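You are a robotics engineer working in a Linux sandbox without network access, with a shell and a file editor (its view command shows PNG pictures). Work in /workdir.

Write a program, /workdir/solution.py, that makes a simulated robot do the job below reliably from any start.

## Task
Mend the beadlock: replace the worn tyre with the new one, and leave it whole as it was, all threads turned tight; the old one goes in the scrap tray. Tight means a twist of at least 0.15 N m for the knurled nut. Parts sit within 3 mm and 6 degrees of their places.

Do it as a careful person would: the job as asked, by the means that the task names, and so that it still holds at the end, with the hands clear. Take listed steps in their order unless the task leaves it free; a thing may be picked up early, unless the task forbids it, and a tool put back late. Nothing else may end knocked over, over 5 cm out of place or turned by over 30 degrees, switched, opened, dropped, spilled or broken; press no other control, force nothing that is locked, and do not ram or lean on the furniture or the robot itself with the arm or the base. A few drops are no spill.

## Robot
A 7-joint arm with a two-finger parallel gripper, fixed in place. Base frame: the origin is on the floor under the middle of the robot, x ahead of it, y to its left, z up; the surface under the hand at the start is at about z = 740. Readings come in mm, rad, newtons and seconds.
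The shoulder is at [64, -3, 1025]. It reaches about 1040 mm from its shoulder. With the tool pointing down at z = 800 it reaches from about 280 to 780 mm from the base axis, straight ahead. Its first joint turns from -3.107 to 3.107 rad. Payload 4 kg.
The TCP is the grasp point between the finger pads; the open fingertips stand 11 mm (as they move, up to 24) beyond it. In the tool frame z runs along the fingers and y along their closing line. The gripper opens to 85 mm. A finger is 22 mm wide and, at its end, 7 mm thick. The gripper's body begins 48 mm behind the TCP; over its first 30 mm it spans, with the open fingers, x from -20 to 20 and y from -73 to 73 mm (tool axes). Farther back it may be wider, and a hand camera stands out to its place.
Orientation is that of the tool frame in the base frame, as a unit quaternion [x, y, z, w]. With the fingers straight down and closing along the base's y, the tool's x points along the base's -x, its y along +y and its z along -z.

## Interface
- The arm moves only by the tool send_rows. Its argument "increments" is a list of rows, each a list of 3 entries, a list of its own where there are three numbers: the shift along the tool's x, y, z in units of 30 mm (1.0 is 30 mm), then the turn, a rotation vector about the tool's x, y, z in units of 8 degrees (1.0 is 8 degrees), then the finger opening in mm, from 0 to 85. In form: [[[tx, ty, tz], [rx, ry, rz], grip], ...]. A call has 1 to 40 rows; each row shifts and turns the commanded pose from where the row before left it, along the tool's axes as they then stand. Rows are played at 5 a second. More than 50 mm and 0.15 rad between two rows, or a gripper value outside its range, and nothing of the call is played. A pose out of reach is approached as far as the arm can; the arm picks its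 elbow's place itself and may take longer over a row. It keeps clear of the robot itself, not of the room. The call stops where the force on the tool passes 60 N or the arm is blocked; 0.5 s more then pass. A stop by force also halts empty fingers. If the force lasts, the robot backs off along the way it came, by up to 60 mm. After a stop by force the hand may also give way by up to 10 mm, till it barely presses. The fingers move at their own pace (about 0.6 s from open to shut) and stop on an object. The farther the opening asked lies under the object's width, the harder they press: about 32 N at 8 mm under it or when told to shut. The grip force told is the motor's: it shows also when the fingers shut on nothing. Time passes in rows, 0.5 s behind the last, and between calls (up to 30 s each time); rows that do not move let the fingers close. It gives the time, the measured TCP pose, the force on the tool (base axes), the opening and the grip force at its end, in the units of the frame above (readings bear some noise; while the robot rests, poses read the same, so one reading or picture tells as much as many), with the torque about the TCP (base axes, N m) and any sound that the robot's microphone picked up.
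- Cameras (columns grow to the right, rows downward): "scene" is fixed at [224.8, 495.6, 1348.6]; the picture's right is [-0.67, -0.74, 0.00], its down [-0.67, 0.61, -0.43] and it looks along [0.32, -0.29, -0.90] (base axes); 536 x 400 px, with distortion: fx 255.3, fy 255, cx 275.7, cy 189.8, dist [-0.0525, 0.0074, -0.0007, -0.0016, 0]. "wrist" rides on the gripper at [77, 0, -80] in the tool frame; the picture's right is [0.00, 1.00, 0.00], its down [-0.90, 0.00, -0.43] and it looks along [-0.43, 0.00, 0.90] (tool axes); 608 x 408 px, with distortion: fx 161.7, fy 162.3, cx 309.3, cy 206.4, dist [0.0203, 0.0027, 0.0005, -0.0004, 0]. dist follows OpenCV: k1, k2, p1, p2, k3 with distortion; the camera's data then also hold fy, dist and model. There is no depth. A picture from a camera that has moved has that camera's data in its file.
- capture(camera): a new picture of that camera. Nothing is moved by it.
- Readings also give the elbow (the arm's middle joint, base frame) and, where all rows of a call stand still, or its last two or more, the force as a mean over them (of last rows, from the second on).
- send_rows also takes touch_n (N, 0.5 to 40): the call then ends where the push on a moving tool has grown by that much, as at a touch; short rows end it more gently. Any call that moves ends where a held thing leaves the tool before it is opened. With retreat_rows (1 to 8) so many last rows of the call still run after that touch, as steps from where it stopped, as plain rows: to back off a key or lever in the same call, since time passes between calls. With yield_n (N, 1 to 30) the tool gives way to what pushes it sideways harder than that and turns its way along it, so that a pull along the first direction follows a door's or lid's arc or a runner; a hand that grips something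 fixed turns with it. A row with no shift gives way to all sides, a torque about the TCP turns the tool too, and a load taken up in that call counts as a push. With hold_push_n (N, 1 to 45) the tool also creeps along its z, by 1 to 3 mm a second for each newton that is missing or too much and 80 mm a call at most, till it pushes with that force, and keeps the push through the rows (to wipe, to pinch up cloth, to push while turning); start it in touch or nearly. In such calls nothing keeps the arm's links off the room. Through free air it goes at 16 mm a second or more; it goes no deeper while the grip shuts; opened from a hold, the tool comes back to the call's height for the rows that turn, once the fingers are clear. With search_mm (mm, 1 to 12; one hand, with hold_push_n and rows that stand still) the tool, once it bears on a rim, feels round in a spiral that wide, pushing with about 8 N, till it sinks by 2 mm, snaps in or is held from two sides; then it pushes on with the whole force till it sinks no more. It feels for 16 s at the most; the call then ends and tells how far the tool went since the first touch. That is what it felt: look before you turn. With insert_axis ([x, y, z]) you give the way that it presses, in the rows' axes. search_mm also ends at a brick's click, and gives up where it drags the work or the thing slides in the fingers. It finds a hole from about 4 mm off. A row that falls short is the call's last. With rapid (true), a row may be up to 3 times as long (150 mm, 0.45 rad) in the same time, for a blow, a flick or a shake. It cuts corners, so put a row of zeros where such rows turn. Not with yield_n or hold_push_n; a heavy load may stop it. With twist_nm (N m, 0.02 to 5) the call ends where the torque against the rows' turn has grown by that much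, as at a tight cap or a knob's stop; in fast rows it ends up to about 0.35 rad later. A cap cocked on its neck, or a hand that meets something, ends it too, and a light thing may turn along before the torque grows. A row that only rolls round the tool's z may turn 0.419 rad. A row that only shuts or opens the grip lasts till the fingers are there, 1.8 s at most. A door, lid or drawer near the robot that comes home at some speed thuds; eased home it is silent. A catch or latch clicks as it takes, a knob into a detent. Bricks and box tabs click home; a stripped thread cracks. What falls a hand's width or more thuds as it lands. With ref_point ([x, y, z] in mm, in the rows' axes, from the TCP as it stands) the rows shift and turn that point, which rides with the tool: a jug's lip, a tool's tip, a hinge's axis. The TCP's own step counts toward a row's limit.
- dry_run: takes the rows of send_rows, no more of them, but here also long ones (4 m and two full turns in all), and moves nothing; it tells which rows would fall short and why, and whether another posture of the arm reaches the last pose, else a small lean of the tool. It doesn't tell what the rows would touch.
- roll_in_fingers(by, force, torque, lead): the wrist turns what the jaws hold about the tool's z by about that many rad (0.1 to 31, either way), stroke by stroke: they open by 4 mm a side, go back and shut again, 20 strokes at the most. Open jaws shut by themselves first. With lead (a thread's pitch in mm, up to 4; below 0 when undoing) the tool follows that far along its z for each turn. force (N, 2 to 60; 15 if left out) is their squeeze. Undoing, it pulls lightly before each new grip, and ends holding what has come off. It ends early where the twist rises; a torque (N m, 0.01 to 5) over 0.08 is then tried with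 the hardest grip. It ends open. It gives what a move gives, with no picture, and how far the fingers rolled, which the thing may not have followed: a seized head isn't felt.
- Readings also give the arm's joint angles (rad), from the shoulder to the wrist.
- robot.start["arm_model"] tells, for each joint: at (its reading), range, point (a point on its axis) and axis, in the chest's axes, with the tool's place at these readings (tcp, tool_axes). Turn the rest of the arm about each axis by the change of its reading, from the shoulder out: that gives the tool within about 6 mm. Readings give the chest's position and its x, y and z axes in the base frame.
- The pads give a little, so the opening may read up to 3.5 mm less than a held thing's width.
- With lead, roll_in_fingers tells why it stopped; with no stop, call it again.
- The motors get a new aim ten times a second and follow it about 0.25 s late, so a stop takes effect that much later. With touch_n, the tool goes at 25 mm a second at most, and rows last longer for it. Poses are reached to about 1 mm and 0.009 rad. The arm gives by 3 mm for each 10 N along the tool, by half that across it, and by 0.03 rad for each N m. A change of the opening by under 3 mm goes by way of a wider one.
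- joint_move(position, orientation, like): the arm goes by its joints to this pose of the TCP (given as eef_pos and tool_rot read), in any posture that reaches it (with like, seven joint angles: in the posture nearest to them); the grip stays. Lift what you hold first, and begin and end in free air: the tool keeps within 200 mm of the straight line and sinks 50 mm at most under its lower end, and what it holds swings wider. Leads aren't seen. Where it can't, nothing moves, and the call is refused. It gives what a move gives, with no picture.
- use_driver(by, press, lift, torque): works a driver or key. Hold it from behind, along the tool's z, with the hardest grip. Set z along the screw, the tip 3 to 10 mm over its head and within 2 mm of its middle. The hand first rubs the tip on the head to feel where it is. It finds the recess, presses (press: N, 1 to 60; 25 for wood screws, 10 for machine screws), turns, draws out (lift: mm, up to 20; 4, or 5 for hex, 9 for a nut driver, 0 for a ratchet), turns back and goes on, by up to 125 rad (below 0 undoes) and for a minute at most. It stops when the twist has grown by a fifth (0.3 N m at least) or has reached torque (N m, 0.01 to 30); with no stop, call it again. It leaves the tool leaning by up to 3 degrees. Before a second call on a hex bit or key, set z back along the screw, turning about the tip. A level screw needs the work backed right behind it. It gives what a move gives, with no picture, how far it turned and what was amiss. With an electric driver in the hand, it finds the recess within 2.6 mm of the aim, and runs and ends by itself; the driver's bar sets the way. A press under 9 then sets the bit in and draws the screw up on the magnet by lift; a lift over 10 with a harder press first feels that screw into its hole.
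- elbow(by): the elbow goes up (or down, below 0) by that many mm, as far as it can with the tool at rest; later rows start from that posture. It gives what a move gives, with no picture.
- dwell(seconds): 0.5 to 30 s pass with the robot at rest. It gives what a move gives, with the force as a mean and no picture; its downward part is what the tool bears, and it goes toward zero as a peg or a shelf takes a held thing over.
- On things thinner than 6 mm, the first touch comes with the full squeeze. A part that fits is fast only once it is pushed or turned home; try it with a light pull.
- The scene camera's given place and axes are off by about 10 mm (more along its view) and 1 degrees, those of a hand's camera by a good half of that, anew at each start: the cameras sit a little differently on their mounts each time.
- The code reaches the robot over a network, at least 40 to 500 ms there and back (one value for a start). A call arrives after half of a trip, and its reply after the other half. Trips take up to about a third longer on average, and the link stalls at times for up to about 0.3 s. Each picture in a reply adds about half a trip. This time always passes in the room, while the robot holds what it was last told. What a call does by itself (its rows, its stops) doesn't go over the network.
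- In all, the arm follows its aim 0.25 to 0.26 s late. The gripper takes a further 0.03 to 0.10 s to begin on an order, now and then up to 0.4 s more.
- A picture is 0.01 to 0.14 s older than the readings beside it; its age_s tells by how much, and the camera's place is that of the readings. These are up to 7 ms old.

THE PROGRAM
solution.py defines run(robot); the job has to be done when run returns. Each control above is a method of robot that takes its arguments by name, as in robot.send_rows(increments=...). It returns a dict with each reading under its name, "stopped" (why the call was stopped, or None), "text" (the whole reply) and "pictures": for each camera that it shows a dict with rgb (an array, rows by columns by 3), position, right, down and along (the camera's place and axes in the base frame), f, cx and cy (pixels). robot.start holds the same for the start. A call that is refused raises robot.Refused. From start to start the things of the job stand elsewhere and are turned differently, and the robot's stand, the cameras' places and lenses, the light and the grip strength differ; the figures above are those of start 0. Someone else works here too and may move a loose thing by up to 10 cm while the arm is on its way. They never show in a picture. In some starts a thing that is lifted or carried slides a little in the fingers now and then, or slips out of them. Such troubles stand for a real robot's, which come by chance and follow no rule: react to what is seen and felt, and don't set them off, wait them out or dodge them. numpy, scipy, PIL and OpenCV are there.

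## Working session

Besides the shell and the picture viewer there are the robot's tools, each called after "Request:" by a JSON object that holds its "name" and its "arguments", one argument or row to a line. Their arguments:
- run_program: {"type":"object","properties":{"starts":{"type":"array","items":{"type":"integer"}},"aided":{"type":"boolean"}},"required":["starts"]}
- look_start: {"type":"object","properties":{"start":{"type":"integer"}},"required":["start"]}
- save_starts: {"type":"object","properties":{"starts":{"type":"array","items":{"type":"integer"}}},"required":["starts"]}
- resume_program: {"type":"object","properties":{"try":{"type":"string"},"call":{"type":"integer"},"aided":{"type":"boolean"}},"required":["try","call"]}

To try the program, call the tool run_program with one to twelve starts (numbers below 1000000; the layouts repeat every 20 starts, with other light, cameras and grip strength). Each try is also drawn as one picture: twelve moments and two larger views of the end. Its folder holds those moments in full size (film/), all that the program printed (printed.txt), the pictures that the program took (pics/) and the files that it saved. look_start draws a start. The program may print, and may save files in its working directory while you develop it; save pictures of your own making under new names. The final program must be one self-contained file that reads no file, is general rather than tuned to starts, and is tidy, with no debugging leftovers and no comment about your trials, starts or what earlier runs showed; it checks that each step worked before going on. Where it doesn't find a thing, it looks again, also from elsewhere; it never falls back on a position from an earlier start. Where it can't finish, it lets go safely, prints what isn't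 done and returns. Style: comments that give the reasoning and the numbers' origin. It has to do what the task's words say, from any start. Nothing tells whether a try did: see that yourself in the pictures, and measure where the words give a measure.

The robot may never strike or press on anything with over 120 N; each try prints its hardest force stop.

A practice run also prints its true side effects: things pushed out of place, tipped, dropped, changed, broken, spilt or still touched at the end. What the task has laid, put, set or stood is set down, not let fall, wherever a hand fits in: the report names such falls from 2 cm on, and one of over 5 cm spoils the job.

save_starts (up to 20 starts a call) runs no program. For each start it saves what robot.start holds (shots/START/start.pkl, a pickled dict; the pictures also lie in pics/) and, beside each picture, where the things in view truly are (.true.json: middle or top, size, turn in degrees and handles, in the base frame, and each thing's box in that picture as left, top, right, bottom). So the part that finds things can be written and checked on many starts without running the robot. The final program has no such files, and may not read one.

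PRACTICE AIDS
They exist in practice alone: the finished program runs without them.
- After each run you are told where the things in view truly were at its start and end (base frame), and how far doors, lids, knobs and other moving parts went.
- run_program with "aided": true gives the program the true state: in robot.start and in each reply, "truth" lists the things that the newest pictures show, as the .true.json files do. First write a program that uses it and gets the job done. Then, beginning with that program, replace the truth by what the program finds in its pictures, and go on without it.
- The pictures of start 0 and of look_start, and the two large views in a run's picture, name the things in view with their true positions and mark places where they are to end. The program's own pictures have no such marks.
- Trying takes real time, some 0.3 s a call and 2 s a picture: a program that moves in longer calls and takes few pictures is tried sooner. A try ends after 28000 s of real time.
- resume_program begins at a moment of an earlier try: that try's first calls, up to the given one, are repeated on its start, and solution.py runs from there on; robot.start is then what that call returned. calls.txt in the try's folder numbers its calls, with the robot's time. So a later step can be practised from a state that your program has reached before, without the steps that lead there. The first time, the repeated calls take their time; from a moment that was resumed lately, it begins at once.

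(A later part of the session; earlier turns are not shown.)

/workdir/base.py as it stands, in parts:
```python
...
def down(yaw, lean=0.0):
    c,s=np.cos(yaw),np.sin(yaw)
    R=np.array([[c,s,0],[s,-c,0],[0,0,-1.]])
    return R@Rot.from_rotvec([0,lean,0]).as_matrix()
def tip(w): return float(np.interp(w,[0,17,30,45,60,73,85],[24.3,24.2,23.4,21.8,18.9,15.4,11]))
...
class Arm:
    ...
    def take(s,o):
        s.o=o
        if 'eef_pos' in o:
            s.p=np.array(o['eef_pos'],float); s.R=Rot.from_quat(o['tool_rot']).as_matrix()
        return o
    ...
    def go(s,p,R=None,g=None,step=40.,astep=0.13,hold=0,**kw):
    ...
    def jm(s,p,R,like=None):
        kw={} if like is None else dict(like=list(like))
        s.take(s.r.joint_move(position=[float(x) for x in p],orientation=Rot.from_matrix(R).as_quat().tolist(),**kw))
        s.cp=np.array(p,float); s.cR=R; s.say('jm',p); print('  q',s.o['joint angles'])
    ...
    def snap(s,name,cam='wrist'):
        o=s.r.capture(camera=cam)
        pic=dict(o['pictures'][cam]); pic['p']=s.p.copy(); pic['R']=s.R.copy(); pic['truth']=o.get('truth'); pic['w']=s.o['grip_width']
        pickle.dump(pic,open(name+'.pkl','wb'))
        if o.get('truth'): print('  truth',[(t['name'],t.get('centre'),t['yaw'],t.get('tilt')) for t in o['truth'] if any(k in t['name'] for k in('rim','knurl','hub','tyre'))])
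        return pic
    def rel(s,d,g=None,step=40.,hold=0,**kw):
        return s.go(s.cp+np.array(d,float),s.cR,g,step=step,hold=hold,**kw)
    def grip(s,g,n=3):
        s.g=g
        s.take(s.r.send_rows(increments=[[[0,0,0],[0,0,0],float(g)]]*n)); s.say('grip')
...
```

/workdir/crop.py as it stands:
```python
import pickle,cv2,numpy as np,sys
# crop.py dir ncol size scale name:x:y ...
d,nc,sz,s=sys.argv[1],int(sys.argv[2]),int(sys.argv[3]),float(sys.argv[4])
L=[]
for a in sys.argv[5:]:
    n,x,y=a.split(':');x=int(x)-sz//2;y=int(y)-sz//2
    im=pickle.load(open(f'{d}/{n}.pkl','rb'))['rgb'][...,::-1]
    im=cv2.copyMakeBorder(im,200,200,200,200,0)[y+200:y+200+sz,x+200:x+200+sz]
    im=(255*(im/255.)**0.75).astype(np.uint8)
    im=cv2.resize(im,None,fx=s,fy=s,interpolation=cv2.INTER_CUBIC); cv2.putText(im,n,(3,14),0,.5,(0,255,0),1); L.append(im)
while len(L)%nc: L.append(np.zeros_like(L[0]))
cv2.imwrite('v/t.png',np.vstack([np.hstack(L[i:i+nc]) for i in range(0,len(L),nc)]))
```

View /workdir/v/t.png

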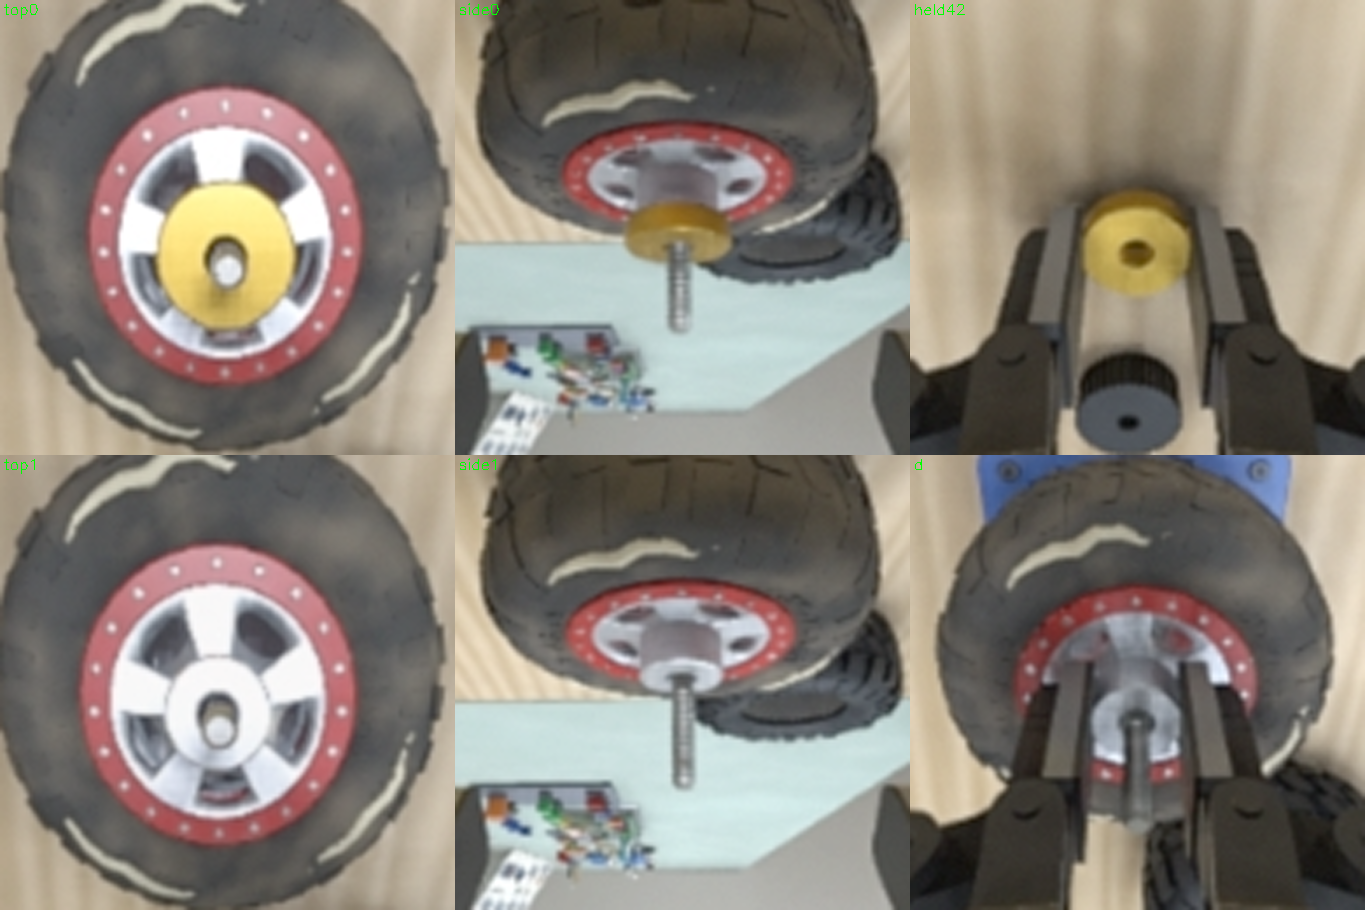

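```bash
cd /workdir; tail -1 runs/008_start0/calls.txt; cat > e1.py <<'E'
def run(robot):
    a=Arm(robot,0)
    W=np.array([330,517,0.])
    R=down(0)
    def top(n,z=850):
        a.go(W+[-77,0,900],R,85); a.go(W+[-77,0,z],R,hold=1); a.snap('top'+n)
        a.go(W+[0,0,900],R)
        a.go(W+[10,0,860],down(0,-0.5),85,hold=1); a.snap('side'+n)
        a.go(W+[0,0,900],R)
    a.go(W+[0,0,835],R,hold=2)
    a.go(W+[0,0,850],R,step=3,hold=2)
    a.go(W+[0,0,900],R,step=6,hold=2); a.snap('heldrim')
    a.go([460,400,900],R)
    a.go([460,400,783],R,hold=1); a.snap('heldrim2')
    a.rel([0,0,-15],step=1,touch_n=4)
    a.grip(34,1)
    a.rel([0,0,130])
    top('2')
    a.go(W+[0,0,860],R,14,hold=2)
    a.go(W+[0,0,812],R,14,step=3,touch_n=5); a.snap('in')
    for g in (20,26,32,38,45):
        a.grip(g,3)
    a.snap('spread')
    a.rel([0,0,5],hold=3)
    a.rel([0,0,15],step=3,hold=3); a.snap('lift')
E
cat base.py e1.py > solution.py
```

```text
180 462.5 s capture
```

Request:
{"name": "resume_program", "arguments": {
  "try": "runs/008_start0",
  "call": 180,
  "aided": true
}}

```text
start 0: the program ran to its end; ended at 515 s after 29 calls; force stops 0; side effects: ty worn is still touched; picture: runs/009_start0/film.png
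truly, at the start (base frame, mm): inner rim middle [330.0, 517.0, 772.0], turned 0.0 degrees; new tyre middle [197.0, 461.0, 762.0], turned 83.0 degrees; outer rim middle [330.0, 517.0, 806.0], turned 0.0 degrees; knurled nut middle [330.0, 517.0, 830.0], turned 0.0 degrees; hub cap middle [330.0, 517.0, 842.0], turned 0.0 degrees; worn tyre middle [330.0, 517.0, 785.0], turned 0.0 degrees; scrap tray top [503.0, 573.0, 744.0], turned 35.0 degrees
truly, at the end (base frame, mm): inner rim middle [330.0, 517.0, 772.0], turned 0.0 degrees; new tyre middle [197.0, 461.0, 762.0], turned 83.0 degrees; outer rim middle [459.0, 399.0, 751.0], turned 0.0 degrees; brass hub weight middle [391.0, 380.0, 743.0], turned 0.0 degrees; knurled nut middle [330.0, 380.0, 745.0], turned -73.0 degrees; hub cap middle [271.0, 381.0, 746.0], turned 0.0 degrees; worn tyre middle [329.0, 517.0, 806.0], turned 0.0 degrees; scrap tray middle [503.0, 573.0, 753.0], turned 35.0 degrees; leaflet middle [407.0, 851.0, 873.0], turned 10.0 degrees; sand ladder middle [720.0, 433.0, 752.0], turned 0.0 degrees; ladder rest middle [720.0, 402.0, 745.0], turned 0.0 degrees; sand ladder middle [720.0, 371.0, 752.0], turned 0.0 degrees; red jerry can middle [760.0, 560.0, 764.0], turned 4.0 degrees; thumb nut middle [765.0, 497.0, 748.0], turned 0.0 degrees; blue jerry can middle [760.0, 617.0, 764.0], turned 9.0 degrees
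uth [('inner rim', [330.0, 517.0, 772.0], 0.0, 0), ('new tyre', [197.0, 461.0, 762.0], 83.0, 0), ('outer rim', [459.0, 399.0, 751.0], 0.0, 0), ('brass hub weight', [391.0, 380.0, 743.0], 0.0, 0), ('knurled nut', [330.0, 380.0, 745.0], -73.0, 0), ('hub cap', [271.0, 381.0, 746.0], 0.0, 0), ('worn tyre', [330.0, 517.0, 785.0], 0.0, 0)]
go [330. 517. 900.] -> [328.3, 517.3, 898.8] yaw 0.004 F [-0.1, 0.1, 0.0] T [0.01, 0.0, 0.03] w 85.2 0.0 t 491.3 | 
go [330. 517. 860.] -> [328.8, 517.6, 858.5] yaw 0.004 F [0.11, -0.07, -0.91] T [-0.03, -0.03, -0.02] w 13.4 0.1 t 492.7 | 
go [330. 517. 812.] -> [329.5, 517.4, 811.7] yaw 0.004 F [-0.2, -0.2, -0.8] T [0.03, 0.01, 0.03] w 13.4 0.0 t 496.7 | 
  truth [('inner rim', [330.0, 517.0, 772.0], 0.0, 0), ('new tyre', [197.0, 461.0, 762.0], 83.0, 0), ('outer rim', [459.0, 399.0, 751.0], 0.0, 0), ('brass hub weight', [391.0, 380.0, 743.0], 0.0, 0), ('knurled nut', [330.0, 380.0, 745.0], -73.0, 0), ('hub cap', [271.0, 381.0, 746.0], 0.0, 0), ('worn tyre', [330.0, 517.0, 785.0], 0.0, 0)]
grip  -> [329.5, 517.5, 812.1] yaw 0.004 F [-0.03, -0.08, -0.06] T [-0.06, 0.03, -0.03] w 19.7 0.1 t 498.8 | 
grip  -> [329.5, 517.5, 812.1] yaw 0.004 F [0.13, -0.29, -0.04] T [-0.01, -0.03, 0.0] w 24.9 0.0 t 500.4 | 
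grip  -> [329.5, 517.5, 812.0] yaw 0.004 F [0.41, 0.03, 0.1] T [0.0, -0.03, 0.01] w 31.7 0.0 t 502.0 | 
grip  -> [329.6, 517.4, 811.6] yaw 0.004 F [1.08, 0.01, -0.79] T [-0.04, -0.02, 0.0] w 38.6 0.0 t 503.6 | 
grip  -> [329.6, 517.5, 811.7] yaw 0.006 F [0.36, -0.05, -0.06] T [-0.01, 0.02, -0.03] w 46.3 0.0 t 509.8 | 
  truth [('inner rim', [330.0, 517.0, 773.0], 0.0, 0), ('new tyre', [197.0, 461.0, 762.0], 83.0, 0), ('outer rim', [459.0, 399.0, 751.0], 0.0, 0), ('brass hub weight', [391.0, 380.0, 743.0], 0.0, 0), ('knurled nut', [330.0, 380.0, 745.0], -73.0, 0), ('hub cap', [271.0, 381.0, 746.0], 0.0, 0), ('worn tyre', [329.0, 517.0, 787.0], 0.0, 2)]
go [330. 517. 817.] -> [329.5, 517.3, 816.0] yaw 0.006 F [0.14, -0.11, -0.62] T [-0.02, -0.03, 0.02] w 46.3 0.0 t 511.9 | 
go [330. 517. 832.] -> [329.8, 517.1, 830.8] yaw 0.006 F [-0.01, -0.19, -1.13] T [0.01, -0.02, -0.01] w 46.3 0.1 t 514.3 | 
  truth [('inner rim', [330.0, 517.0, 772.0], 0.0, 0), ('new tyre', [197.0, 461.0, 762.0], 83.0, 0), ('outer rim', [459.0, 399.0, 751.0], 0.0, 0), ('brass hub weight', [391.0, 380.0, 743.0], 0.0, 0), ('knurled nut', [330.0, 380.0, 745.0], -73.0, 0), ('hub cap', [271.0, 381.0, 746.0], 0.0, 0), ('worn tyre', [329.0, 517.0, 806.0], 0.0, 2)]
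```

```bash
cd /workdir; d=$(ls -d runs/* | tail -1); echo $d; grep -v truth $d/printed.txt | cut -c1-170 | tail -22; python3 crop.py $d 3 150 3 heldrim2:310:240 top2:310:135 side2:310:215 in:310:240 spread:310:240 lift:310:240
```

```text
runs/009_start0
go [330. 517. 835.] -> [330.7, 517.2, 834.7] yaw -0.002 F [1.99, -1.63, -0.93] T [-0.02, -0.06, -0.01] w 19.9 31.5 t 464.1 | 
go [330. 517. 850.] -> [330.3, 516.8, 850.0] yaw -0.002 F [3.45, 0.55, -1.24] T [0.03, -0.08, 0.03] w 19.9 32.0 t 466.3 | 
go [330. 517. 900.] -> [328.9, 517.4, 901.4] yaw -0.002 F [0.43, -0.07, 0.0] T [-0.03, 0.02, 0.0] w 19.9 31.5 t 469.3 | 
go [460. 400. 900.] -> [459.4, 400.1, 898.2] yaw 0.000 F [-0.6, 0.0, -0.6] T [-0.03, -0.02, 0.02] w 19.9 32.0 t 471.6 | 
go [460. 400. 783.] -> [458.1, 400.5, 782.6] yaw -0.002 F [0.4, -0.2, -0.7] T [0.01, -0.01, -0.02] w 19.9 31.9 t 473.2 | 
go [460. 400. 768.] -> [459.8, 399.3, 775.9] yaw -0.002 F [0.8, -0.6, -0.1] T [0.0, 0.04, -0.03] w 19.9 30.9 t 476.8 | stopped in row 12: the force on the tool changed by
grip  -> [459.7, 399.3, 775.9] yaw -0.002 F [0.34, 0.2, 0.21] T [0.01, 0.01, -0.01] w 34.4 0.0 t 478.0 | 
go [460.  400.  905.9] -> [460.8, 397.8, 904.0] yaw 0.000 F [0.2, 1.4, 0.1] T [0.0, 0.01, 0.0] w 34.4 0.1 t 480.4 | 
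go [253. 517. 900.] -> [252.8, 517.4, 899.1] yaw 0.002 F [0.2, -0.8, 0.7] T [0.02, -0.05, 0.02] w 85.2 0.1 t 483.1 | 
go [253. 517. 850.] -> [252.0, 517.7, 850.0] yaw 0.002 F [-0.7, 0.0, -0.1] T [-0.02, 0.0, 0.04] w 85.2 0.0 t 485.3 | 
go [330. 517. 900.] -> [327.5, 514.7, 899.1] yaw 0.002 F [-0.6, -0.3, -0.5] T [0.01, -0.01, 0.0] w 85.2 0.1 t 487.2 | 
go [340. 517. 860.] -> [338.3, 516.8, 857.7] yaw 0.004 F [-0.5, 0.2, -0.5] T [-0.01, -0.04, -0.02] w 85.2 0.1 t 489.0 | 
go [330. 517. 900.] -> [328.3, 517.3, 898.8] yaw 0.004 F [-0.1, 0.1, 0.0] T [0.01, 0.0, 0.03] w 85.2 0.0 t 491.3 | 
go [330. 517. 860.] -> [328.8, 517.6, 858.5] yaw 0.004 F [0.11, -0.07, -0.91] T [-0.03, -0.03, -0.02] w 13.4 0.1 t 492.7 | 
go [330. 517. 812.] -> [329.5, 517.4, 811.7] yaw 0.004 F [-0.2, -0.2, -0.8] T [0.03, 0.01, 0.03] w 13.4 0.0 t 496.7 | 
grip  -> [329.5, 517.5, 812.1] yaw 0.004 F [-0.03, -0.08, -0.06] T [-0.06, 0.03, -0.03] w 19.7 0.1 t 498.8 | 
grip  -> [329.5, 517.5, 812.1] yaw 0.004 F [0.13, -0.29, -0.04] T [-0.01, -0.03, 0.0] w 24.9 0.0 t 500.4 | 
grip  -> [329.5, 517.5, 812.0] yaw 0.004 F [0.41, 0.03, 0.1] T [0.0, -0.03, 0.01] w 31.7 0.0 t 502.0 | 
grip  -> [329.6, 517.4, 811.6] yaw 0.004 F [1.08, 0.01, -0.79] T [-0.04, -0.02, 0.0] w 38.6 0.0 t 503.6 | 
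grip  -> [329.6, 517.5, 811.7] yaw 0.006 F [0.36, -0.05, -0.06] T [-0.01, 0.02, -0.03] w 46.3 0.0 t 509.8 | 
go [330. 517. 817.] -> [329.5, 517.3, 816.0] yaw 0.006 F [0.14, -0.11, -0.62] T [-0.02, -0.03, 0.02] w 46.3 0.0 t 511.9 | 
go [330. 517. 832.] -> [329.8, 517.1, 830.8] yaw 0.006 F [-0.01, -0.19, -1.13] T [0.01, -0.02, -0.01] w 46.3 0.1 t 514.3 | 
```

View /workdir/v/t.png

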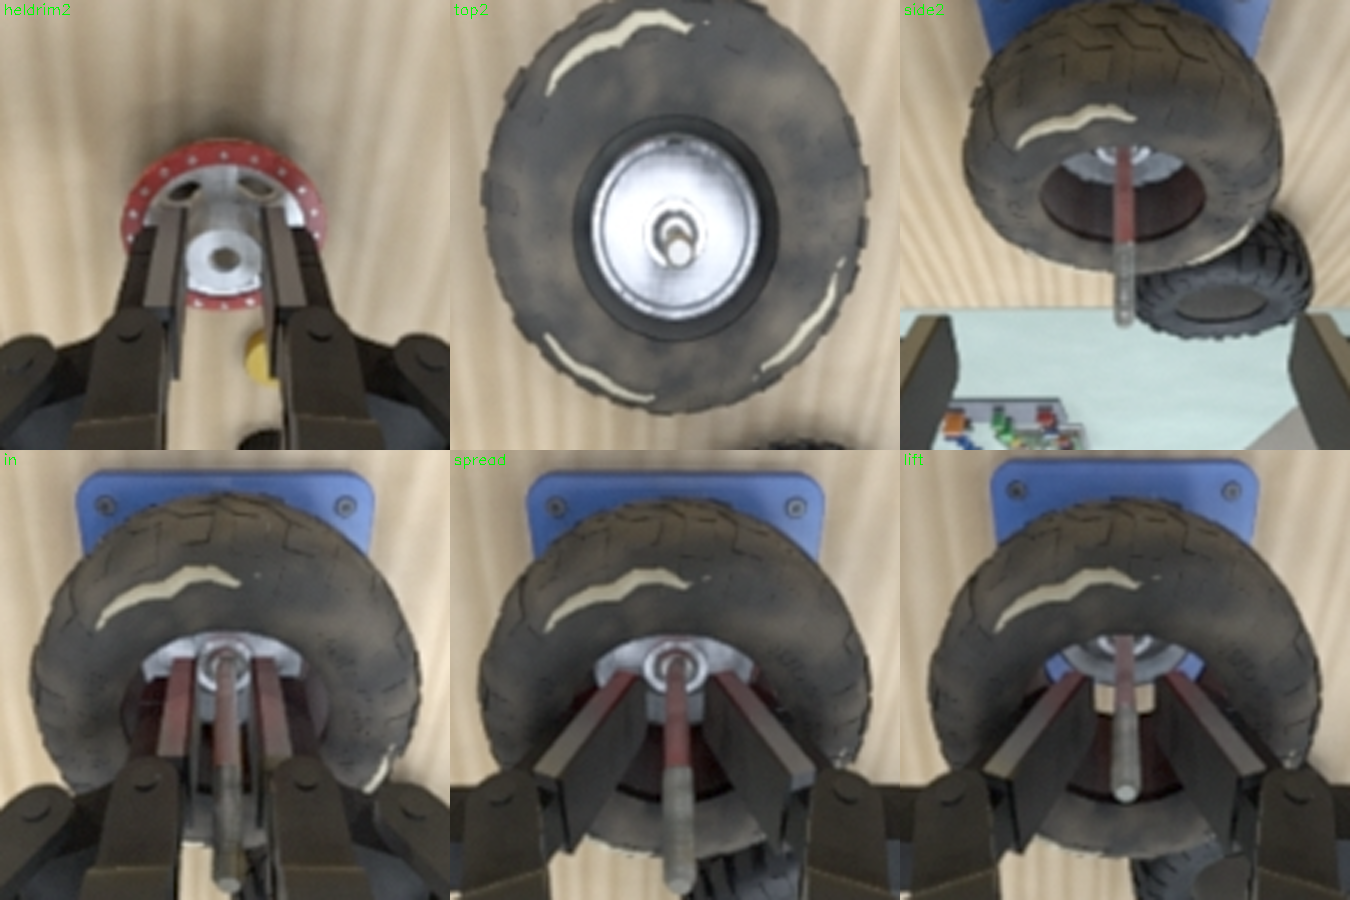

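```bash
cd /workdir; cat > geo.py <<'E'
import numpy as np,cv2,pickle
def proj(pic,P):
    P=np.asarray(P,float); d=P-pic['position']
    z=d@pic['along']; x=d@pic['right']/z; y=d@pic['down']/z
    k1,k2,p1,p2,k3=pic['dist']; r2=x*x+y*y; f=1+k1*r2+k2*r2*r2+k3*r2**3
    xd=x*f+2*p1*x*y+p2*(r2+2*x*x); yd=y*f+p1*(r2+2*y*y)+2*p2*x*y
    return np.stack([pic['f']*xd+pic['cx'],pic['fy']*yd+pic['cy']],-1)
E
python3 - <<'E'
from geo import *
out=[]
for f in ('runs/006_start0/b.pkl','runs/009_start0/top2.pkl'):
    pic=pickle.load(open(f,'rb'))
    s=5
    Y,Z=np.meshgrid(np.arange(-80,80,1/s),np.arange(-60,35,1/s))
    P=pic['p']+np.stack([np.full_like(Y,11),Y,Z],-1)@pic['R'].T
    uv=proj(pic,P).astype(np.float32)
    im=cv2.remap(pic['rgb'][...,::-1],uv[...,0],uv[...,1],cv2.INTER_CUBIC)
    im=(255*(im/255.)**0.5).astype(np.uint8).copy()
    for y in range(-80,80,10): cv2.line(im,((y+80)*s,0),((y+80)*s,1000),(0,255,0) if y else (0,0,255),1)
    for z in range(-60,35,10): cv2.line(im,(0,(z+60)*s),(1000,(z+60)*s),(0,255,0) if z else (0,0,255),1)
    out.append(im)
cv2.imwrite('v/t.png',np.hstack(out))
E
```

```text
(no output)
```

View /workdir/v/t.png

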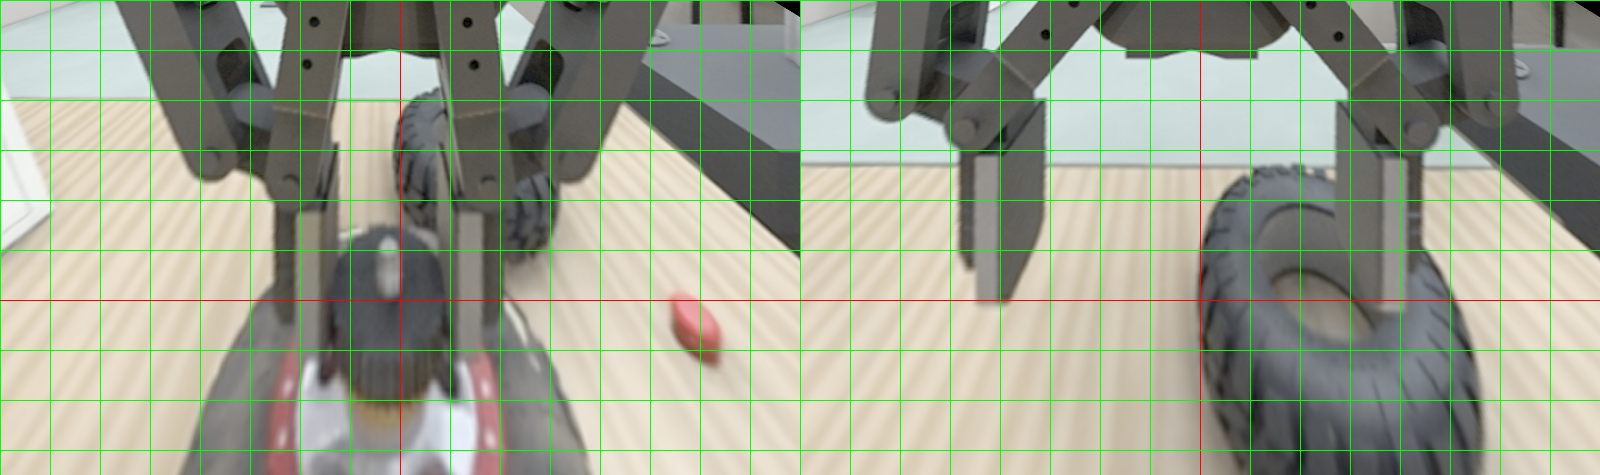

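```bash
cd /workdir; tail -29 runs/009_start0/calls.txt | head -20 | tr '\n' ';'; cat > e1.py <<'E'
def tr(a,name):
    o=a.r.capture(camera='wrist'); 
    print('   TRUTH',[(t['centre'],t['yaw'],t['tilt']) for t in o['truth'] if t['name'] in(name,'inner rim')])
    pic=dict(o['pictures']['wrist']); pic['p']=a.p.copy(); pic['R']=a.R.copy(); a.k=getattr(a,'k',0)+1; pickle.dump(pic,open('s%d.pkl'%a.k,'wb'))
def run(robot):
    a=Arm(robot,85)
    W=np.array([330,517,0.])
    for lean,depth in ((22,20),(15,16),(8,14),(0,10)):
        print('LEAN',lean,depth)
        th=np.radians(lean)
        R=down(0)@Rot.from_rotvec([th,0,0]).as_matrix()   # tool y = -base y : outward is -y
        out=np.array([0,-1,0.])
        A=W+out*21.9+[0,0,806]       # edge of bore
        y=R[:,1]; z=R[:,2]; print(z)
        g=48
        tcp=A+y*(g/2-2.5)+z*(depth-tip(33))
        a.go(tcp-z*60,R,g,hold=1)
        a.go(tcp-z*25,R,g,hold=1)
        a.go(tcp,R,g,step=2,touch_n=5,hold=2)
        tr(a,'worn tyre')
        a.go(a.cp-y*5,R,38,hold=2)
        a.grip(0,3)
        tr(a,'worn tyre')
        a.rel([0,0,12],step=3,hold=3)
        tr(a,'worn tyre')
        a.rel([0,0,18],step=3,hold=3)
        a.take(robot.dwell(seconds=3))
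        tr(a,'worn tyre')
        a.rel([0,0,-31],step=2,touch_n=5)
        a.grip(38,1)
        a.go(a.cp+y*4,R,46,hold=1)
        a.go(a.cp-z*60,R,step=10)
        tr(a,'worn tyre')
E
cat base.py e1.py > solution.py
```

```text
181 464.1 s send_rows;182 466.3 s send_rows;183 469.3 s send_rows;184 469.6 s capture;185 471.6 s send_rows;186 473.2 s send_rows;187 473.5 s capture;188 476.8 s send_rows;189 478.0 s send_rows;190 480.4 s send_rows;191 483.1 s send_rows;192 485.3 s send_rows;193 485.6 s capture;194 487.2 s send_rows;195 489.0 s send_rows;196 489.3 s capture;197 491.3 s send_rows;198 492.7 s send_rows;199 496.7 s send_rows;200 497.0 s capture;
```

Request:
{"name": "resume_program", "arguments": {
  "try": "runs/009_start0",
  "call": 197,
  "aided": true
}}

```text
start 0: the program ran to its end; ended at 606 s after 68 calls; force stops 0; side effects: none; picture: runs/010_start0/film.png
truly, at the start (base frame, mm): inner rim middle [330.0, 517.0, 772.0], turned 0.0 degrees; new tyre middle [197.0, 461.0, 762.0], turned 83.0 degrees; outer rim middle [330.0, 517.0, 806.0], turned 0.0 degrees; knurled nut middle [330.0, 517.0, 830.0], turned 0.0 degrees; hub cap middle [330.0, 517.0, 842.0], turned 0.0 degrees; worn tyre middle [330.0, 517.0, 785.0], turned 0.0 degrees; scrap tray top [503.0, 573.0, 744.0], turned 35.0 degrees
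truly, at the end (base frame, mm): inner rim middle [330.0, 517.0, 772.0], turned -3.0 degrees; new tyre middle [197.0, 461.0, 762.0], turned 83.0 degrees; outer rim middle [459.0, 399.0, 751.0], turned 0.0 degrees; brass hub weight middle [391.0, 380.0, 743.0], turned 0.0 degrees; knurled nut middle [330.0, 380.0, 745.0], turned -73.0 degrees; hub cap middle [271.0, 381.0, 746.0], turned 0.0 degrees; worn tyre middle [331.0, 516.0, 785.0], turned -3.0 degrees; scrap tray top [503.0, 573.0, 744.0], turned 35.0 degrees; scrap tray middle [503.0, 573.0, 753.0], turned 35.0 degrees; leaflet middle [407.0, 851.0, 873.0], turned 10.0 degrees
, 0.0, 0.01] w 29.1 32.2 t 572.3 | 
grip  -> [331.8, 475.4, 817.4] yaw -0.004 F [-0.04, -0.69, 1.45] T [0.14, -0.01, 0.04] w 38.5 0.1 t 573.5 | 
go [330.  472.9 815.6] -> [331.0, 471.9, 816.4] yaw -0.004 F [-0.1, 0.2, -0.7] T [-0.01, -0.01, -0.01] w 46.2 0.1 t 574.7 | 
go [330.  464.6 875. ] -> [331.9, 463.4, 875.8] yaw -0.004 F [0.5, -0.7, 1.0] T [0.0, -0.04, 0.02] w 46.2 0.1 t 576.7 | 
   TRUTH [([330.0, 517.0, 772.0], -1.0, 0), ([330.0, 515.0, 785.0], -1.0, 0)]
LEAN 0 10
[ 0.  0. -1.]
go [330.  473.6 879.1] -> [332.7, 472.1, 878.9] yaw -0.004 F [-0.3, 0.1, 1.1] T [-0.01, 0.0, -0.03] w 48.3 0.0 t 578.6 | 
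go [330.  473.6 844.1] -> [331.1, 473.2, 844.4] yaw -0.004 F [0.4, -0.3, 0.5] T [-0.01, 0.01, 0.02] w 48.3 0.1 t 579.8 | 
go [330.  473.6 819.1] -> [331.5, 473.6, 825.5] yaw -0.002 F [0.1, 0.5, -1.0] T [0.02, -0.03, 0.01] w 48.3 0.1 t 583.2 | stopped in row 13: the force on the tool changed by as much as was asked; the commanded pose now lies on the row's line, as far along as the tool got
   TRUTH [([330.0, 517.0, 772.0], -1.0, 0), ([330.0, 515.0, 785.0], -1.0, 0)]
go [330.  478.6 825.5] -> [332.6, 477.6, 826.3] yaw -0.002 F [0.02, -1.18, 1.75] T [0.07, 0.04, -0.01] w 38.6 0.1 t 585.0 | 
grip  -> [332.1, 477.9, 829.6] yaw -0.004 F [0.08, -2.21, 6.12] T [-0.05, 0.0, 0.02] w 0.1 23.9 t 586.9 | 
   TRUTH [([330.0, 517.0, 773.0], -2.0, 3), ([331.0, 515.0, 786.0], -2.0, 3)]
go [330.  478.6 837.5] -> [331.0, 478.0, 837.9] yaw -0.004 F [-0.06, 0.15, 0.17] T [0.0, -0.04, -0.01] w 0.1 23.4 t 589.6 | 
   TRUTH [([330.0, 517.0, 772.0], -3.0, 0), ([331.0, 516.0, 785.0], -4.0, 0)]
go [330.  478.6 855.5] -> [331.1, 477.6, 854.8] yaw -0.004 F [-0.11, 0.12, -0.22] T [0.0, 0.01, 0.05] w 0.1 23.6 t 592.7 | 
   TRUTH [([330.0, 517.0, 772.0], -3.0, 0), ([331.0, 516.0, 785.0], -4.0, 0)]
go [330.  478.6 824.5] -> [330.9, 477.8, 831.1] yaw -0.002 F [-0.4, -0.2, 1.0] T [0.05, 0.01, 0.0] w 0.1 23.9 t 601.0 | stopped in row 16: the force on the tool changed by as much as was asked; the commanded pose now lies on the row's line, as far along as the tool got
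grip  -> [330.8, 477.8, 830.9] yaw -0.002 F [0.01, -0.07, 0.2] T [0.02, 0.0, -0.05] w 37.9 0.1 t 602.4 | 
go [330.  474.6 831.1] -> [331.1, 474.2, 830.4] yaw -0.004 F [0.0, 0.6, 0.6] T [-0.01, 0.04, -0.01] w 46.1 0.0 t 603.6 | 
go [330.  474.6 891.1] -> [331.1, 474.3, 890.4] yaw -0.002 F [1.3, -0.1, -0.8] T [0.01, 0.01, -0.03] w 46.1 0.0 t 605.6 | 
   TRUTH [([330.0, 517.0, 772.0], -3.0, 0), ([331.0, 516.0, 785.0], -3.0, 0)]
```

```bash
cd /workdir; d=$(ls -d runs/* | tail -1); echo $d; cut -c1-150 $d/printed.txt | sed 's/yaw [-0-9.]* //' ; python3 crop.py $d 4 170 2.2 s{1,2,4,5,6,7,9,10,11,12,14,15}:310:240
```

```text
runs/010_start0
LEAN 22 20
[ 0.          0.37460659 -0.92718385]
go [330.  451.5 856.4] -> [330.7, 452.4, 855.6] F [-0.1, -0.2, -0.3] T [0.0, 0.04, 0.0] w 48.5 0.1 t 493.1 | 
go [330.  464.6 824. ] -> [329.8, 465.0, 823.8] F [-0.9, -0.2, 0.3] T [-0.03, -0.01, 0.04] w 48.5 0.0 t 494.3 | 
go [330.  474.  800.8] -> [330.9, 473.5, 802.2] F [0.13, 0.36, 0.1] T [-0.01, 0.06, 0.0] w 48.5 0.1 t 498.1 | 
   TRUTH [([330.0, 517.0, 772.0], 0.0, 0), ([330.0, 517.0, 785.0], 0.0, 0)]
go [330.  478.6 802.7] -> [331.0, 476.8, 803.6] F [-0.02, -2.54, -0.13] T [-0.08, 0.01, 0.01] w 38.9 1.1 t 500.2 | 
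grip  -> [330.5, 475.2, 803.5] F [-0.09, -4.39, 0.14] T [-0.19, 0.0, 0.02] w 35.1 31.6 t 501.8 | 
   TRUTH [([330.0, 517.0, 772.0], 2.0, 0), ([330.0, 518.0, 786.0], 0.0, 1)]
go [330.  478.6 814.7] -> [331.6, 478.0, 814.8] F [-0.27, -1.06, -0.82] T [0.0, 0.02, 0.02] w 35.1 31.3 t 504.4 | 
   TRUTH [([330.0, 517.0, 773.0], 0.0, 1), ([331.0, 521.0, 797.0], 0.0, 0)]
go [330.  478.6 832.7] -> [331.7, 477.3, 833.7] F [0.04, 0.46, -0.75] T [-0.04, 0.01, 0.0] w 35.1 32.1 t 507.5 | 
   TRUTH [([330.0, 517.0, 772.0], 0.0, 0), ([331.0, 520.0, 816.0], 0.0, 0)]
go [330.  478.6 801.7] -> [331.2, 477.1, 814.7] F [0.8, -0.6, -0.7] T [-0.04, -0.01, 0.01] w 35.1 31.6 t 515.0 | stopped in row 12: the for
grip  -> [331.2, 477.5, 814.5] F [-0.03, -2.26, -0.21] T [-0.08, -0.01, 0.01] w 38.4 0.9 t 516.5 | 
go [330.  474.9 813.2] -> [331.4, 474.7, 812.7] F [-0.2, 0.3, -0.2] T [-0.02, -0.03, -0.01] w 46.3 0.0 t 517.8 | 
go [330.  452.5 868.8] -> [329.3, 451.7, 869.1] F [-0.6, -0.4, -0.1] T [0.02, 0.02, 0.03] w 46.3 0.1 t 519.8 | 
   TRUTH [([330.0, 517.0, 772.0], 0.0, 0), ([330.0, 518.0, 785.0], 0.0, 0)]
LEAN 15 16
[ 0.          0.25881905 -0.96592583]
go [330.  457.  865.2] -> [330.1, 455.7, 865.0] F [-0.6, 0.1, 0.5] T [0.02, 0.0, 0.0] w 48.2 0.0 t 521.4 | 
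go [330.  466.  831.4] -> [329.7, 465.1, 831.8] F [0.1, 0.5, -0.2] T [-0.01, -0.03, 0.03] w 48.2 0.0 t 522.6 | 
go [330.  472.5 807.3] -> [331.8, 471.5, 807.9] F [-0.01, 0.0, 0.05] T [-0.01, -0.01, -0.06] w 48.2 0.1 t 526.4 | 
   TRUTH [([330.0, 517.0, 772.0], 0.0, 0), ([330.0, 518.0, 785.0], 0.0, 0)]
go [330.  477.3 808.6] -> [331.6, 474.8, 809.4] F [-0.47, -2.7, 0.97] T [0.13, -0.01, 0.04] w 38.0 0.1 t 528.3 | 
grip  -> [331.8, 476.0, 809.7] F [0.07, -1.25, 0.88] T [-0.04, -0.04, -0.01] w 31.2 32.3 t 529.9 | 
   TRUTH [([330.0, 517.0, 773.0], 0.0, 1), ([331.0, 518.0, 786.0], 0.0, 1)]
go [330.  477.3 820.6] -> [331.4, 476.8, 820.4] F [-0.07, -2.48, -0.67] T [-0.15, 0.04, 0.01] w 31.2 31.6 t 532.5 | 
   TRUTH [([330.0, 517.0, 773.0], -1.0, 1), ([331.0, 519.0, 796.0], 0.0, 1)]
go [330.  477.3 838.6] -> [331.1, 476.6, 838.7] F [-0.34, 0.03, -0.98] T [-0.05, -0.02, -0.02] w 31.2 31.8 t 535.6 | 
   TRUTH [([330.0, 519.0, 815.0], -1.0, 2)]
go [330.  477.3 807.6] -> [331.7, 476.7, 819.9] F [0.1, -0.7, -1.2] T [-0.05, 0.0, 0.01] w 30.9 31.9 t 543.1 | stopped in row 12: the force
grip  -> [332.2, 477.3, 820.2] F [-0.03, -0.31, -0.63] T [-0.01, 0.03, 0.02] w 37.9 0.0 t 544.4 | 
go [330.  473.5 818.9] -> [332.1, 473.0, 819.8] F [-0.4, 0.2, 0.1] T [0.0, 0.05, -0.02] w 45.9 0.1 t 545.6 | 
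go [330.  457.9 876.8] -> [331.1, 457.4, 878.4] F [-0.2, -1.2, 0.3] T [0.0, -0.03, -0.03] w 45.9 0.2 t 547.6 | 
   TRUTH [([330.0, 517.0, 772.0], -1.0, 0), ([330.0, 517.0, 785.0], -1.0, 0)]
LEAN 8 14
[ 0.          0.1391731  -0.99026807]
go [330.  464.2 871.4] -> [330.8, 463.3, 872.1] F [-0.1, -0.1, -0.1] T [-0.01, -0.04, 0.01] w 48.2 0.1 t 549.9 | 
go [330.  469.1 836.8] -> [330.5, 468.4, 836.7] F [0.1, 0.3, 0.3] T [0.0, 0.03, 0.01] w 48.2 0.0 t 551.0 | 
go [330.  472.5 812. ] -> [331.0, 472.0, 816.5] F [-0.1, -0.7, 0.6] T [0.02, 0.03, 0.02] w 48.2 0.1 t 554.6 | stopped in row 14: the force 
   TRUTH [([330.0, 517.0, 772.0], -1.0, 0), ([330.0, 517.0, 785.0], -1.0, 0)]
go [330.  476.9 817.2] -> [331.5, 474.9, 817.0] F [-0.34, -4.51, 2.24] T [0.16, 0.01, -0.01] w 37.9 0.0 t 556.5 | 
grip  -> [331.4, 477.4, 817.6] F [0.34, -1.65, 1.52] T [0.07, 0.0, -0.04] w 29.7 32.0 t 558.2 | 
   TRUTH [([330.0, 517.0, 772.0], -2.0, 0), ([330.0, 517.0, 785.0], -1.0, 0)]
go [330.  476.9 829.2] -> [331.2, 477.3, 829.2] F [-0.14, -0.05, -0.48] T [-0.01, 0.01, 0.02] w 29.7 31.9 t 560.9 | 
   TRUTH [([330.0, 517.0, 772.0], -1.0, 0), ([330.0, 517.0, 797.0], -1.0, 0)]
go [330.  476.9 847.2] -> [330.6, 475.6, 847.0] F [-0.1, 0.04, -0.6] T [-0.04, -0.02, 0.0] w 29.1 31.9 t 564.0 | 
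   TRUTH [([330.0, 517.0, 772.0], -1.0, 0), ([329.0, 516.0, 815.0], -1.0, 0)]
go [330.  476.9 816.2] -> [331.7, 475.3, 817.4] F [-0.2, 0.8, -0.6] T [0.0, 0.0, 0.01] w 29.1 32.2 t 572.3 | 
grip  -> [331.8, 475.4, 817.4] F [-0.04, -0.69, 1.45] T [0.14, -0.01, 0.04] w 38.5 0.1 t 573.5 | 
go [330.  472.9 815.6] -> [331.0, 471.9, 816.4] F [-0.1, 0.2, -0.7] T [-0.01, -0.01, -0.01] w 46.2 0.1 t 574.7 | 
go [330.  464.6 875. ] -> [331.9, 463.4, 875.8] F [0.5, -0.7, 1.0] T [0.0, -0.04, 0.02] w 46.2 0.1 t 576.7 | 
   TRUTH [([330.0, 517.0, 772.0], -1.0, 0), ([330.0, 515.0, 785.0], -1.0, 0)]
LEAN 0 10
[ 0.  0. -1.]
go [330.  473.6 879.1] -> [332.7, 472.1, 878.9] F [-0.3, 0.1, 1.1] T [-0.01, 0.0, -0.03] w 48.3 0.0 t 578.6 | 
go [330.  473.6 844.1] -> [331.1, 473.2, 844.4] F [0.4, -0.3, 0.5] T [-0.01, 0.01, 0.02] w 48.3 0.1 t 579.8 | 
go [330.  473.6 819.1] -> [331.5, 473.6, 825.5] F [0.1, 0.5, -1.0] T [0.02, -0.03, 0.01] w 48.3 0.1 t 583.2 | stopped in row 13: the force 
   TRUTH [([330.0, 517.0, 772.0], -1.0, 0), ([330.0, 515.0, 785.0], -1.0, 0)]
go [330.  478.6 825.5] -> [332.6, 477.6, 826.3] F [0.02, -1.18, 1.75] T [0.07, 0.04, -0.01] w 38.6 0.1 t 585.0 | 
grip  -> [332.1, 477.9, 829.6] F [0.08, -2.21, 6.12] T [-0.05, 0.0, 0.02] w 0.1 23.9 t 586.9 | 
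   TRUTH [([330.0, 517.0, 773.0], -2.0, 3), ([331.0, 515.0, 786.0], -2.0, 3)]
go [330.  478.6 837.5] -> [331.0, 478.0, 837.9] F [-0.06, 0.15, 0.17] T [0.0, -0.04, -0.01] w 0.1 23.4 t 589.6 | 
   TRUTH [([330.0, 517.0, 772.0], -3.0, 0), ([331.0, 516.0, 785.0], -4.0, 0)]
go [330.  478.6 855.5] -> [331.1, 477.6, 854.8] F [-0.11, 0.12, -0.22] T [0.0, 0.01, 0.05] w 0.1 23.6 t 592.7 | 
   TRUTH [([330.0, 517.0, 772.0], -3.0, 0), ([331.0, 516.0, 785.0], -4.0, 0)]
go [330.  478.6 824.5] -> [330.9, 477.8, 831.1] F [-0.4, -0.2, 1.0] T [0.05, 0.01, 0.0] w 0.1 23.9 t 601.0 | stopped in row 16: the force o
grip  -> [330.8, 477.8, 830.9] F [0.01, -0.07, 0.2] T [0.02, 0.0, -0.05] w 37.9 0.1 t 602.4 | 
go [330.  474.6 831.1] -> [331.1, 474.2, 830.4] F [0.0, 0.6, 0.6] T [-0.01, 0.04, -0.01] w 46.1 0.0 t 603.6 | 
go [330.  474.6 891.1] -> [331.1, 474.3, 890.4] F [1.3, -0.1, -0.8] T [0.01, 0.01, -0.03] w 46.1 0.0 t 605.6 | 
   TRUTH [([330.0, 517.0, 772.0], -3.0, 0), ([331.0, 516.0, 785.0], -3.0, 0)]
```

View /workdir/v/t.png

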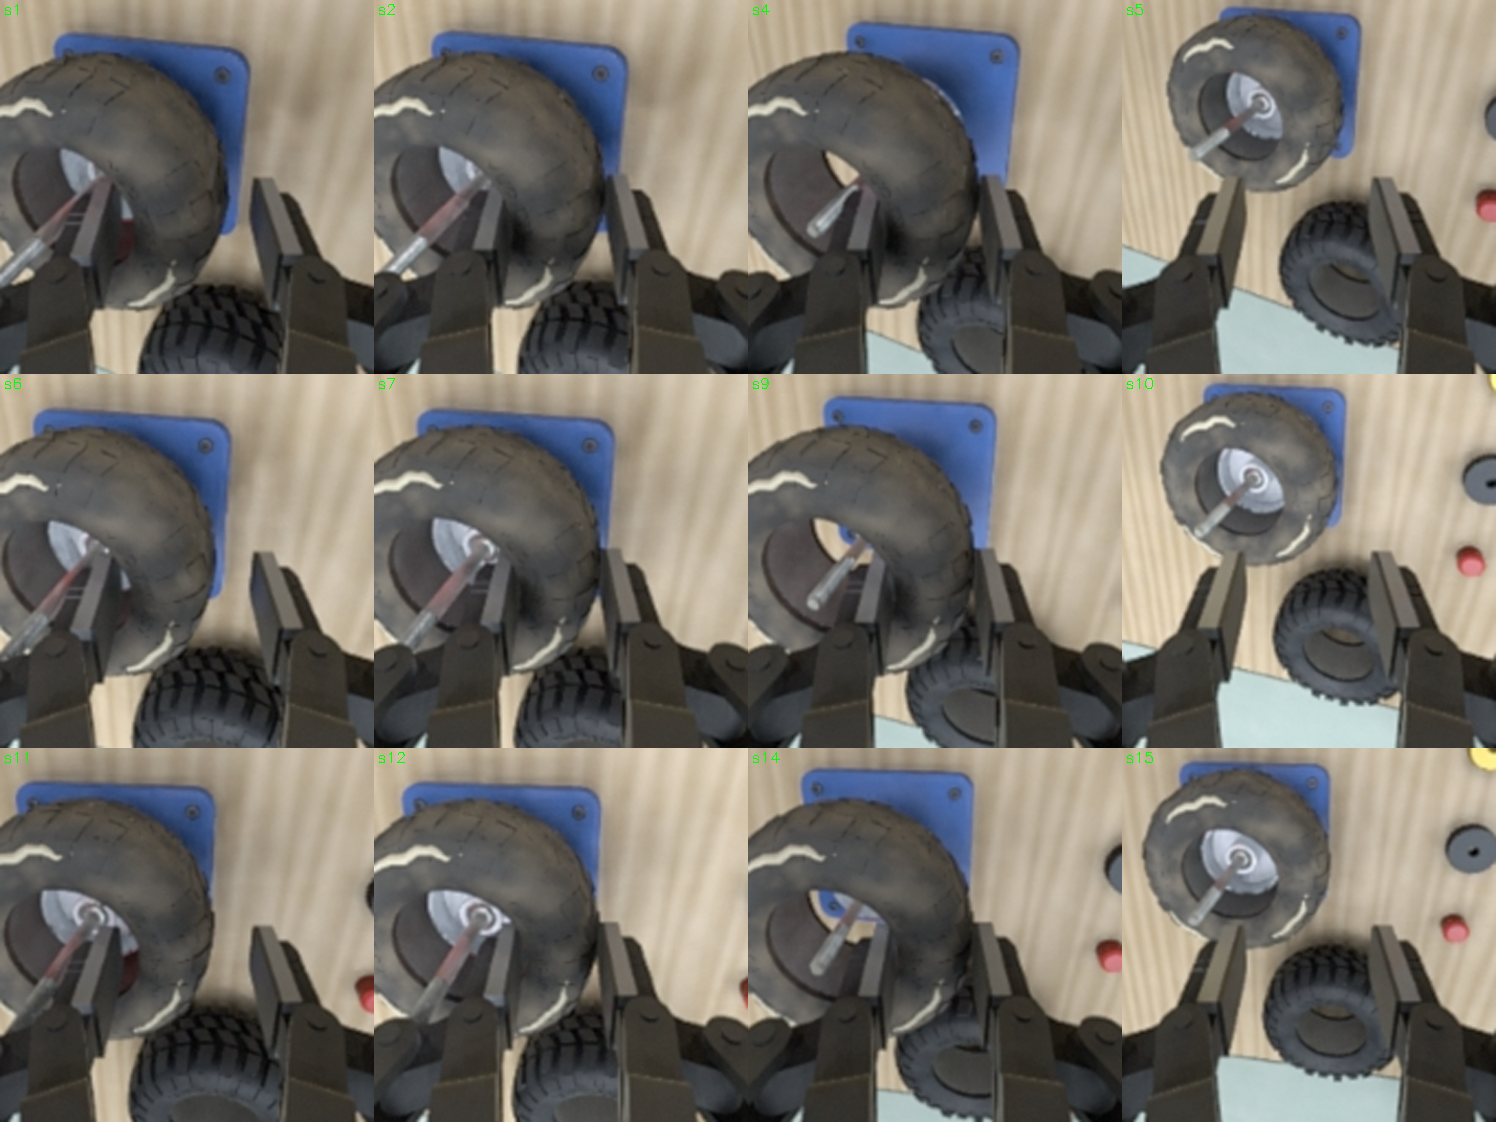

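```bash
cd /workdir; tail -1 runs/010_start0/calls.txt; cat > tr.py <<'E'
def tr(a,*names):
    o=a.r.capture(camera='wrist'); 
    print('   TRUTH',[(t['name'][:6],t['centre'],t['yaw'],t['tilt']) for t in o['truth'] if any(n in t['name'] for n in names) and 'centre' in t])
    pic=dict(o['pictures']['wrist']); pic['p']=a.p.copy(); pic['R']=a.R.copy(); pic['truth']=o['truth']; pic['w']=a.o['grip_width']; a.k=getattr(a,'k',0)+1; pickle.dump(pic,open('s%d.pkl'%a.k,'wb'))
def lean(yaw,th=22): return down(yaw)@Rot.from_rotvec([np.radians(th),0,0]).as_matrix()
def tyre_tcp(c,yaw): return np.array(c,float)+down(yaw)[:,1]*42.8+[0,0,17.5]
E
cat > e1.py <<'E'
def run(robot):
    a=Arm(robot,46)
    W=np.array([330,517,0.])
    def pick(c,yaw):
        R=lean(yaw); p=tyre_tcp(c,yaw); y=R[:,1]; z=R[:,2]
        a.jm(p+y*3-z*70,R); a.grip(49,1)
        a.go(p+y*3-z*25,R,49)
        a.go(p+y*3,R,step=2.5,touch_n=6)
        a.go(p,R,42,hold=1); a.grip(0,2); tr(a,'tyre','inner')
        a.rel([0,0,25],step=4); a.go([a.cp[0],a.cp[1],900]); tr(a,'tyre','inner')
    def rel():
        y=a.cR[:,1]; z=a.cR[:,2]
        a.grip(42,1); a.go(a.cp+y*3,g=49); a.go(a.cp-z*70,step=15); tr(a,'tyre','inner')
    pick([330,517,785],-0.5)
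    yaw=np.radians(35+42-180+90)
    a.go(tyre_tcp([503,573,885],yaw),lean(yaw))
    a.go(tyre_tcp([503,573,775],yaw),hold=1)
    a.rel([0,0,-15],step=1.5,touch_n=5); tr(a,'tyre')
    rel()
    a.go([a.cp[0],a.cp[1],920])
    a.go([197,400,920])
    pick([197,461,762],-0.5)
    a.go(tyre_tcp([330,517,885],-0.5),hold=1); tr(a,'tyre','inner')
    a.go(tyre_tcp([330,517,812],-0.5),step=10,hold=1); tr(a,'tyre','inner')
    a.rel([0,0,-30],step=1.5,touch_n=5); tr(a,'tyre','inner')
    rel()
    R=down(0)
    a.go([a.cp[0],a.cp[1],920])
    def small(x,y,z,g,zs,zend,name):
        a.jm([x,y,900],R); a.go([x-77,y,800],R,85,hold=1); tr(a,name)
        a.go([x,y,800],R,g); a.go([x,y,z],R,g,hold=1); a.grip(0,2); tr(a,name)
        a.go([x,y,900]); a.jm(W+[0,0,900],R)
        a.go(W+[0,0,zs],hold=1); tr(a,name)
        a.go(W+[0,0,zend],step=1.5,touch_n=5); tr(a,name,'tyre')
    small(459,399,776,34,890,825,'rim'); a.grip(32,1); a.go(W+[0,0,900]); tr(a,'rim','tyre')
    small(391,380,764.7,40,876,838,'brass'); a.grip(38,1); a.go(W+[0,0,900]); tr(a,'brass')
    small(330,380,764.7,44,876,850,'knurl')
E
cat base.py tr.py e1.py > solution.py
```

```text
265 605.9 s capture
```

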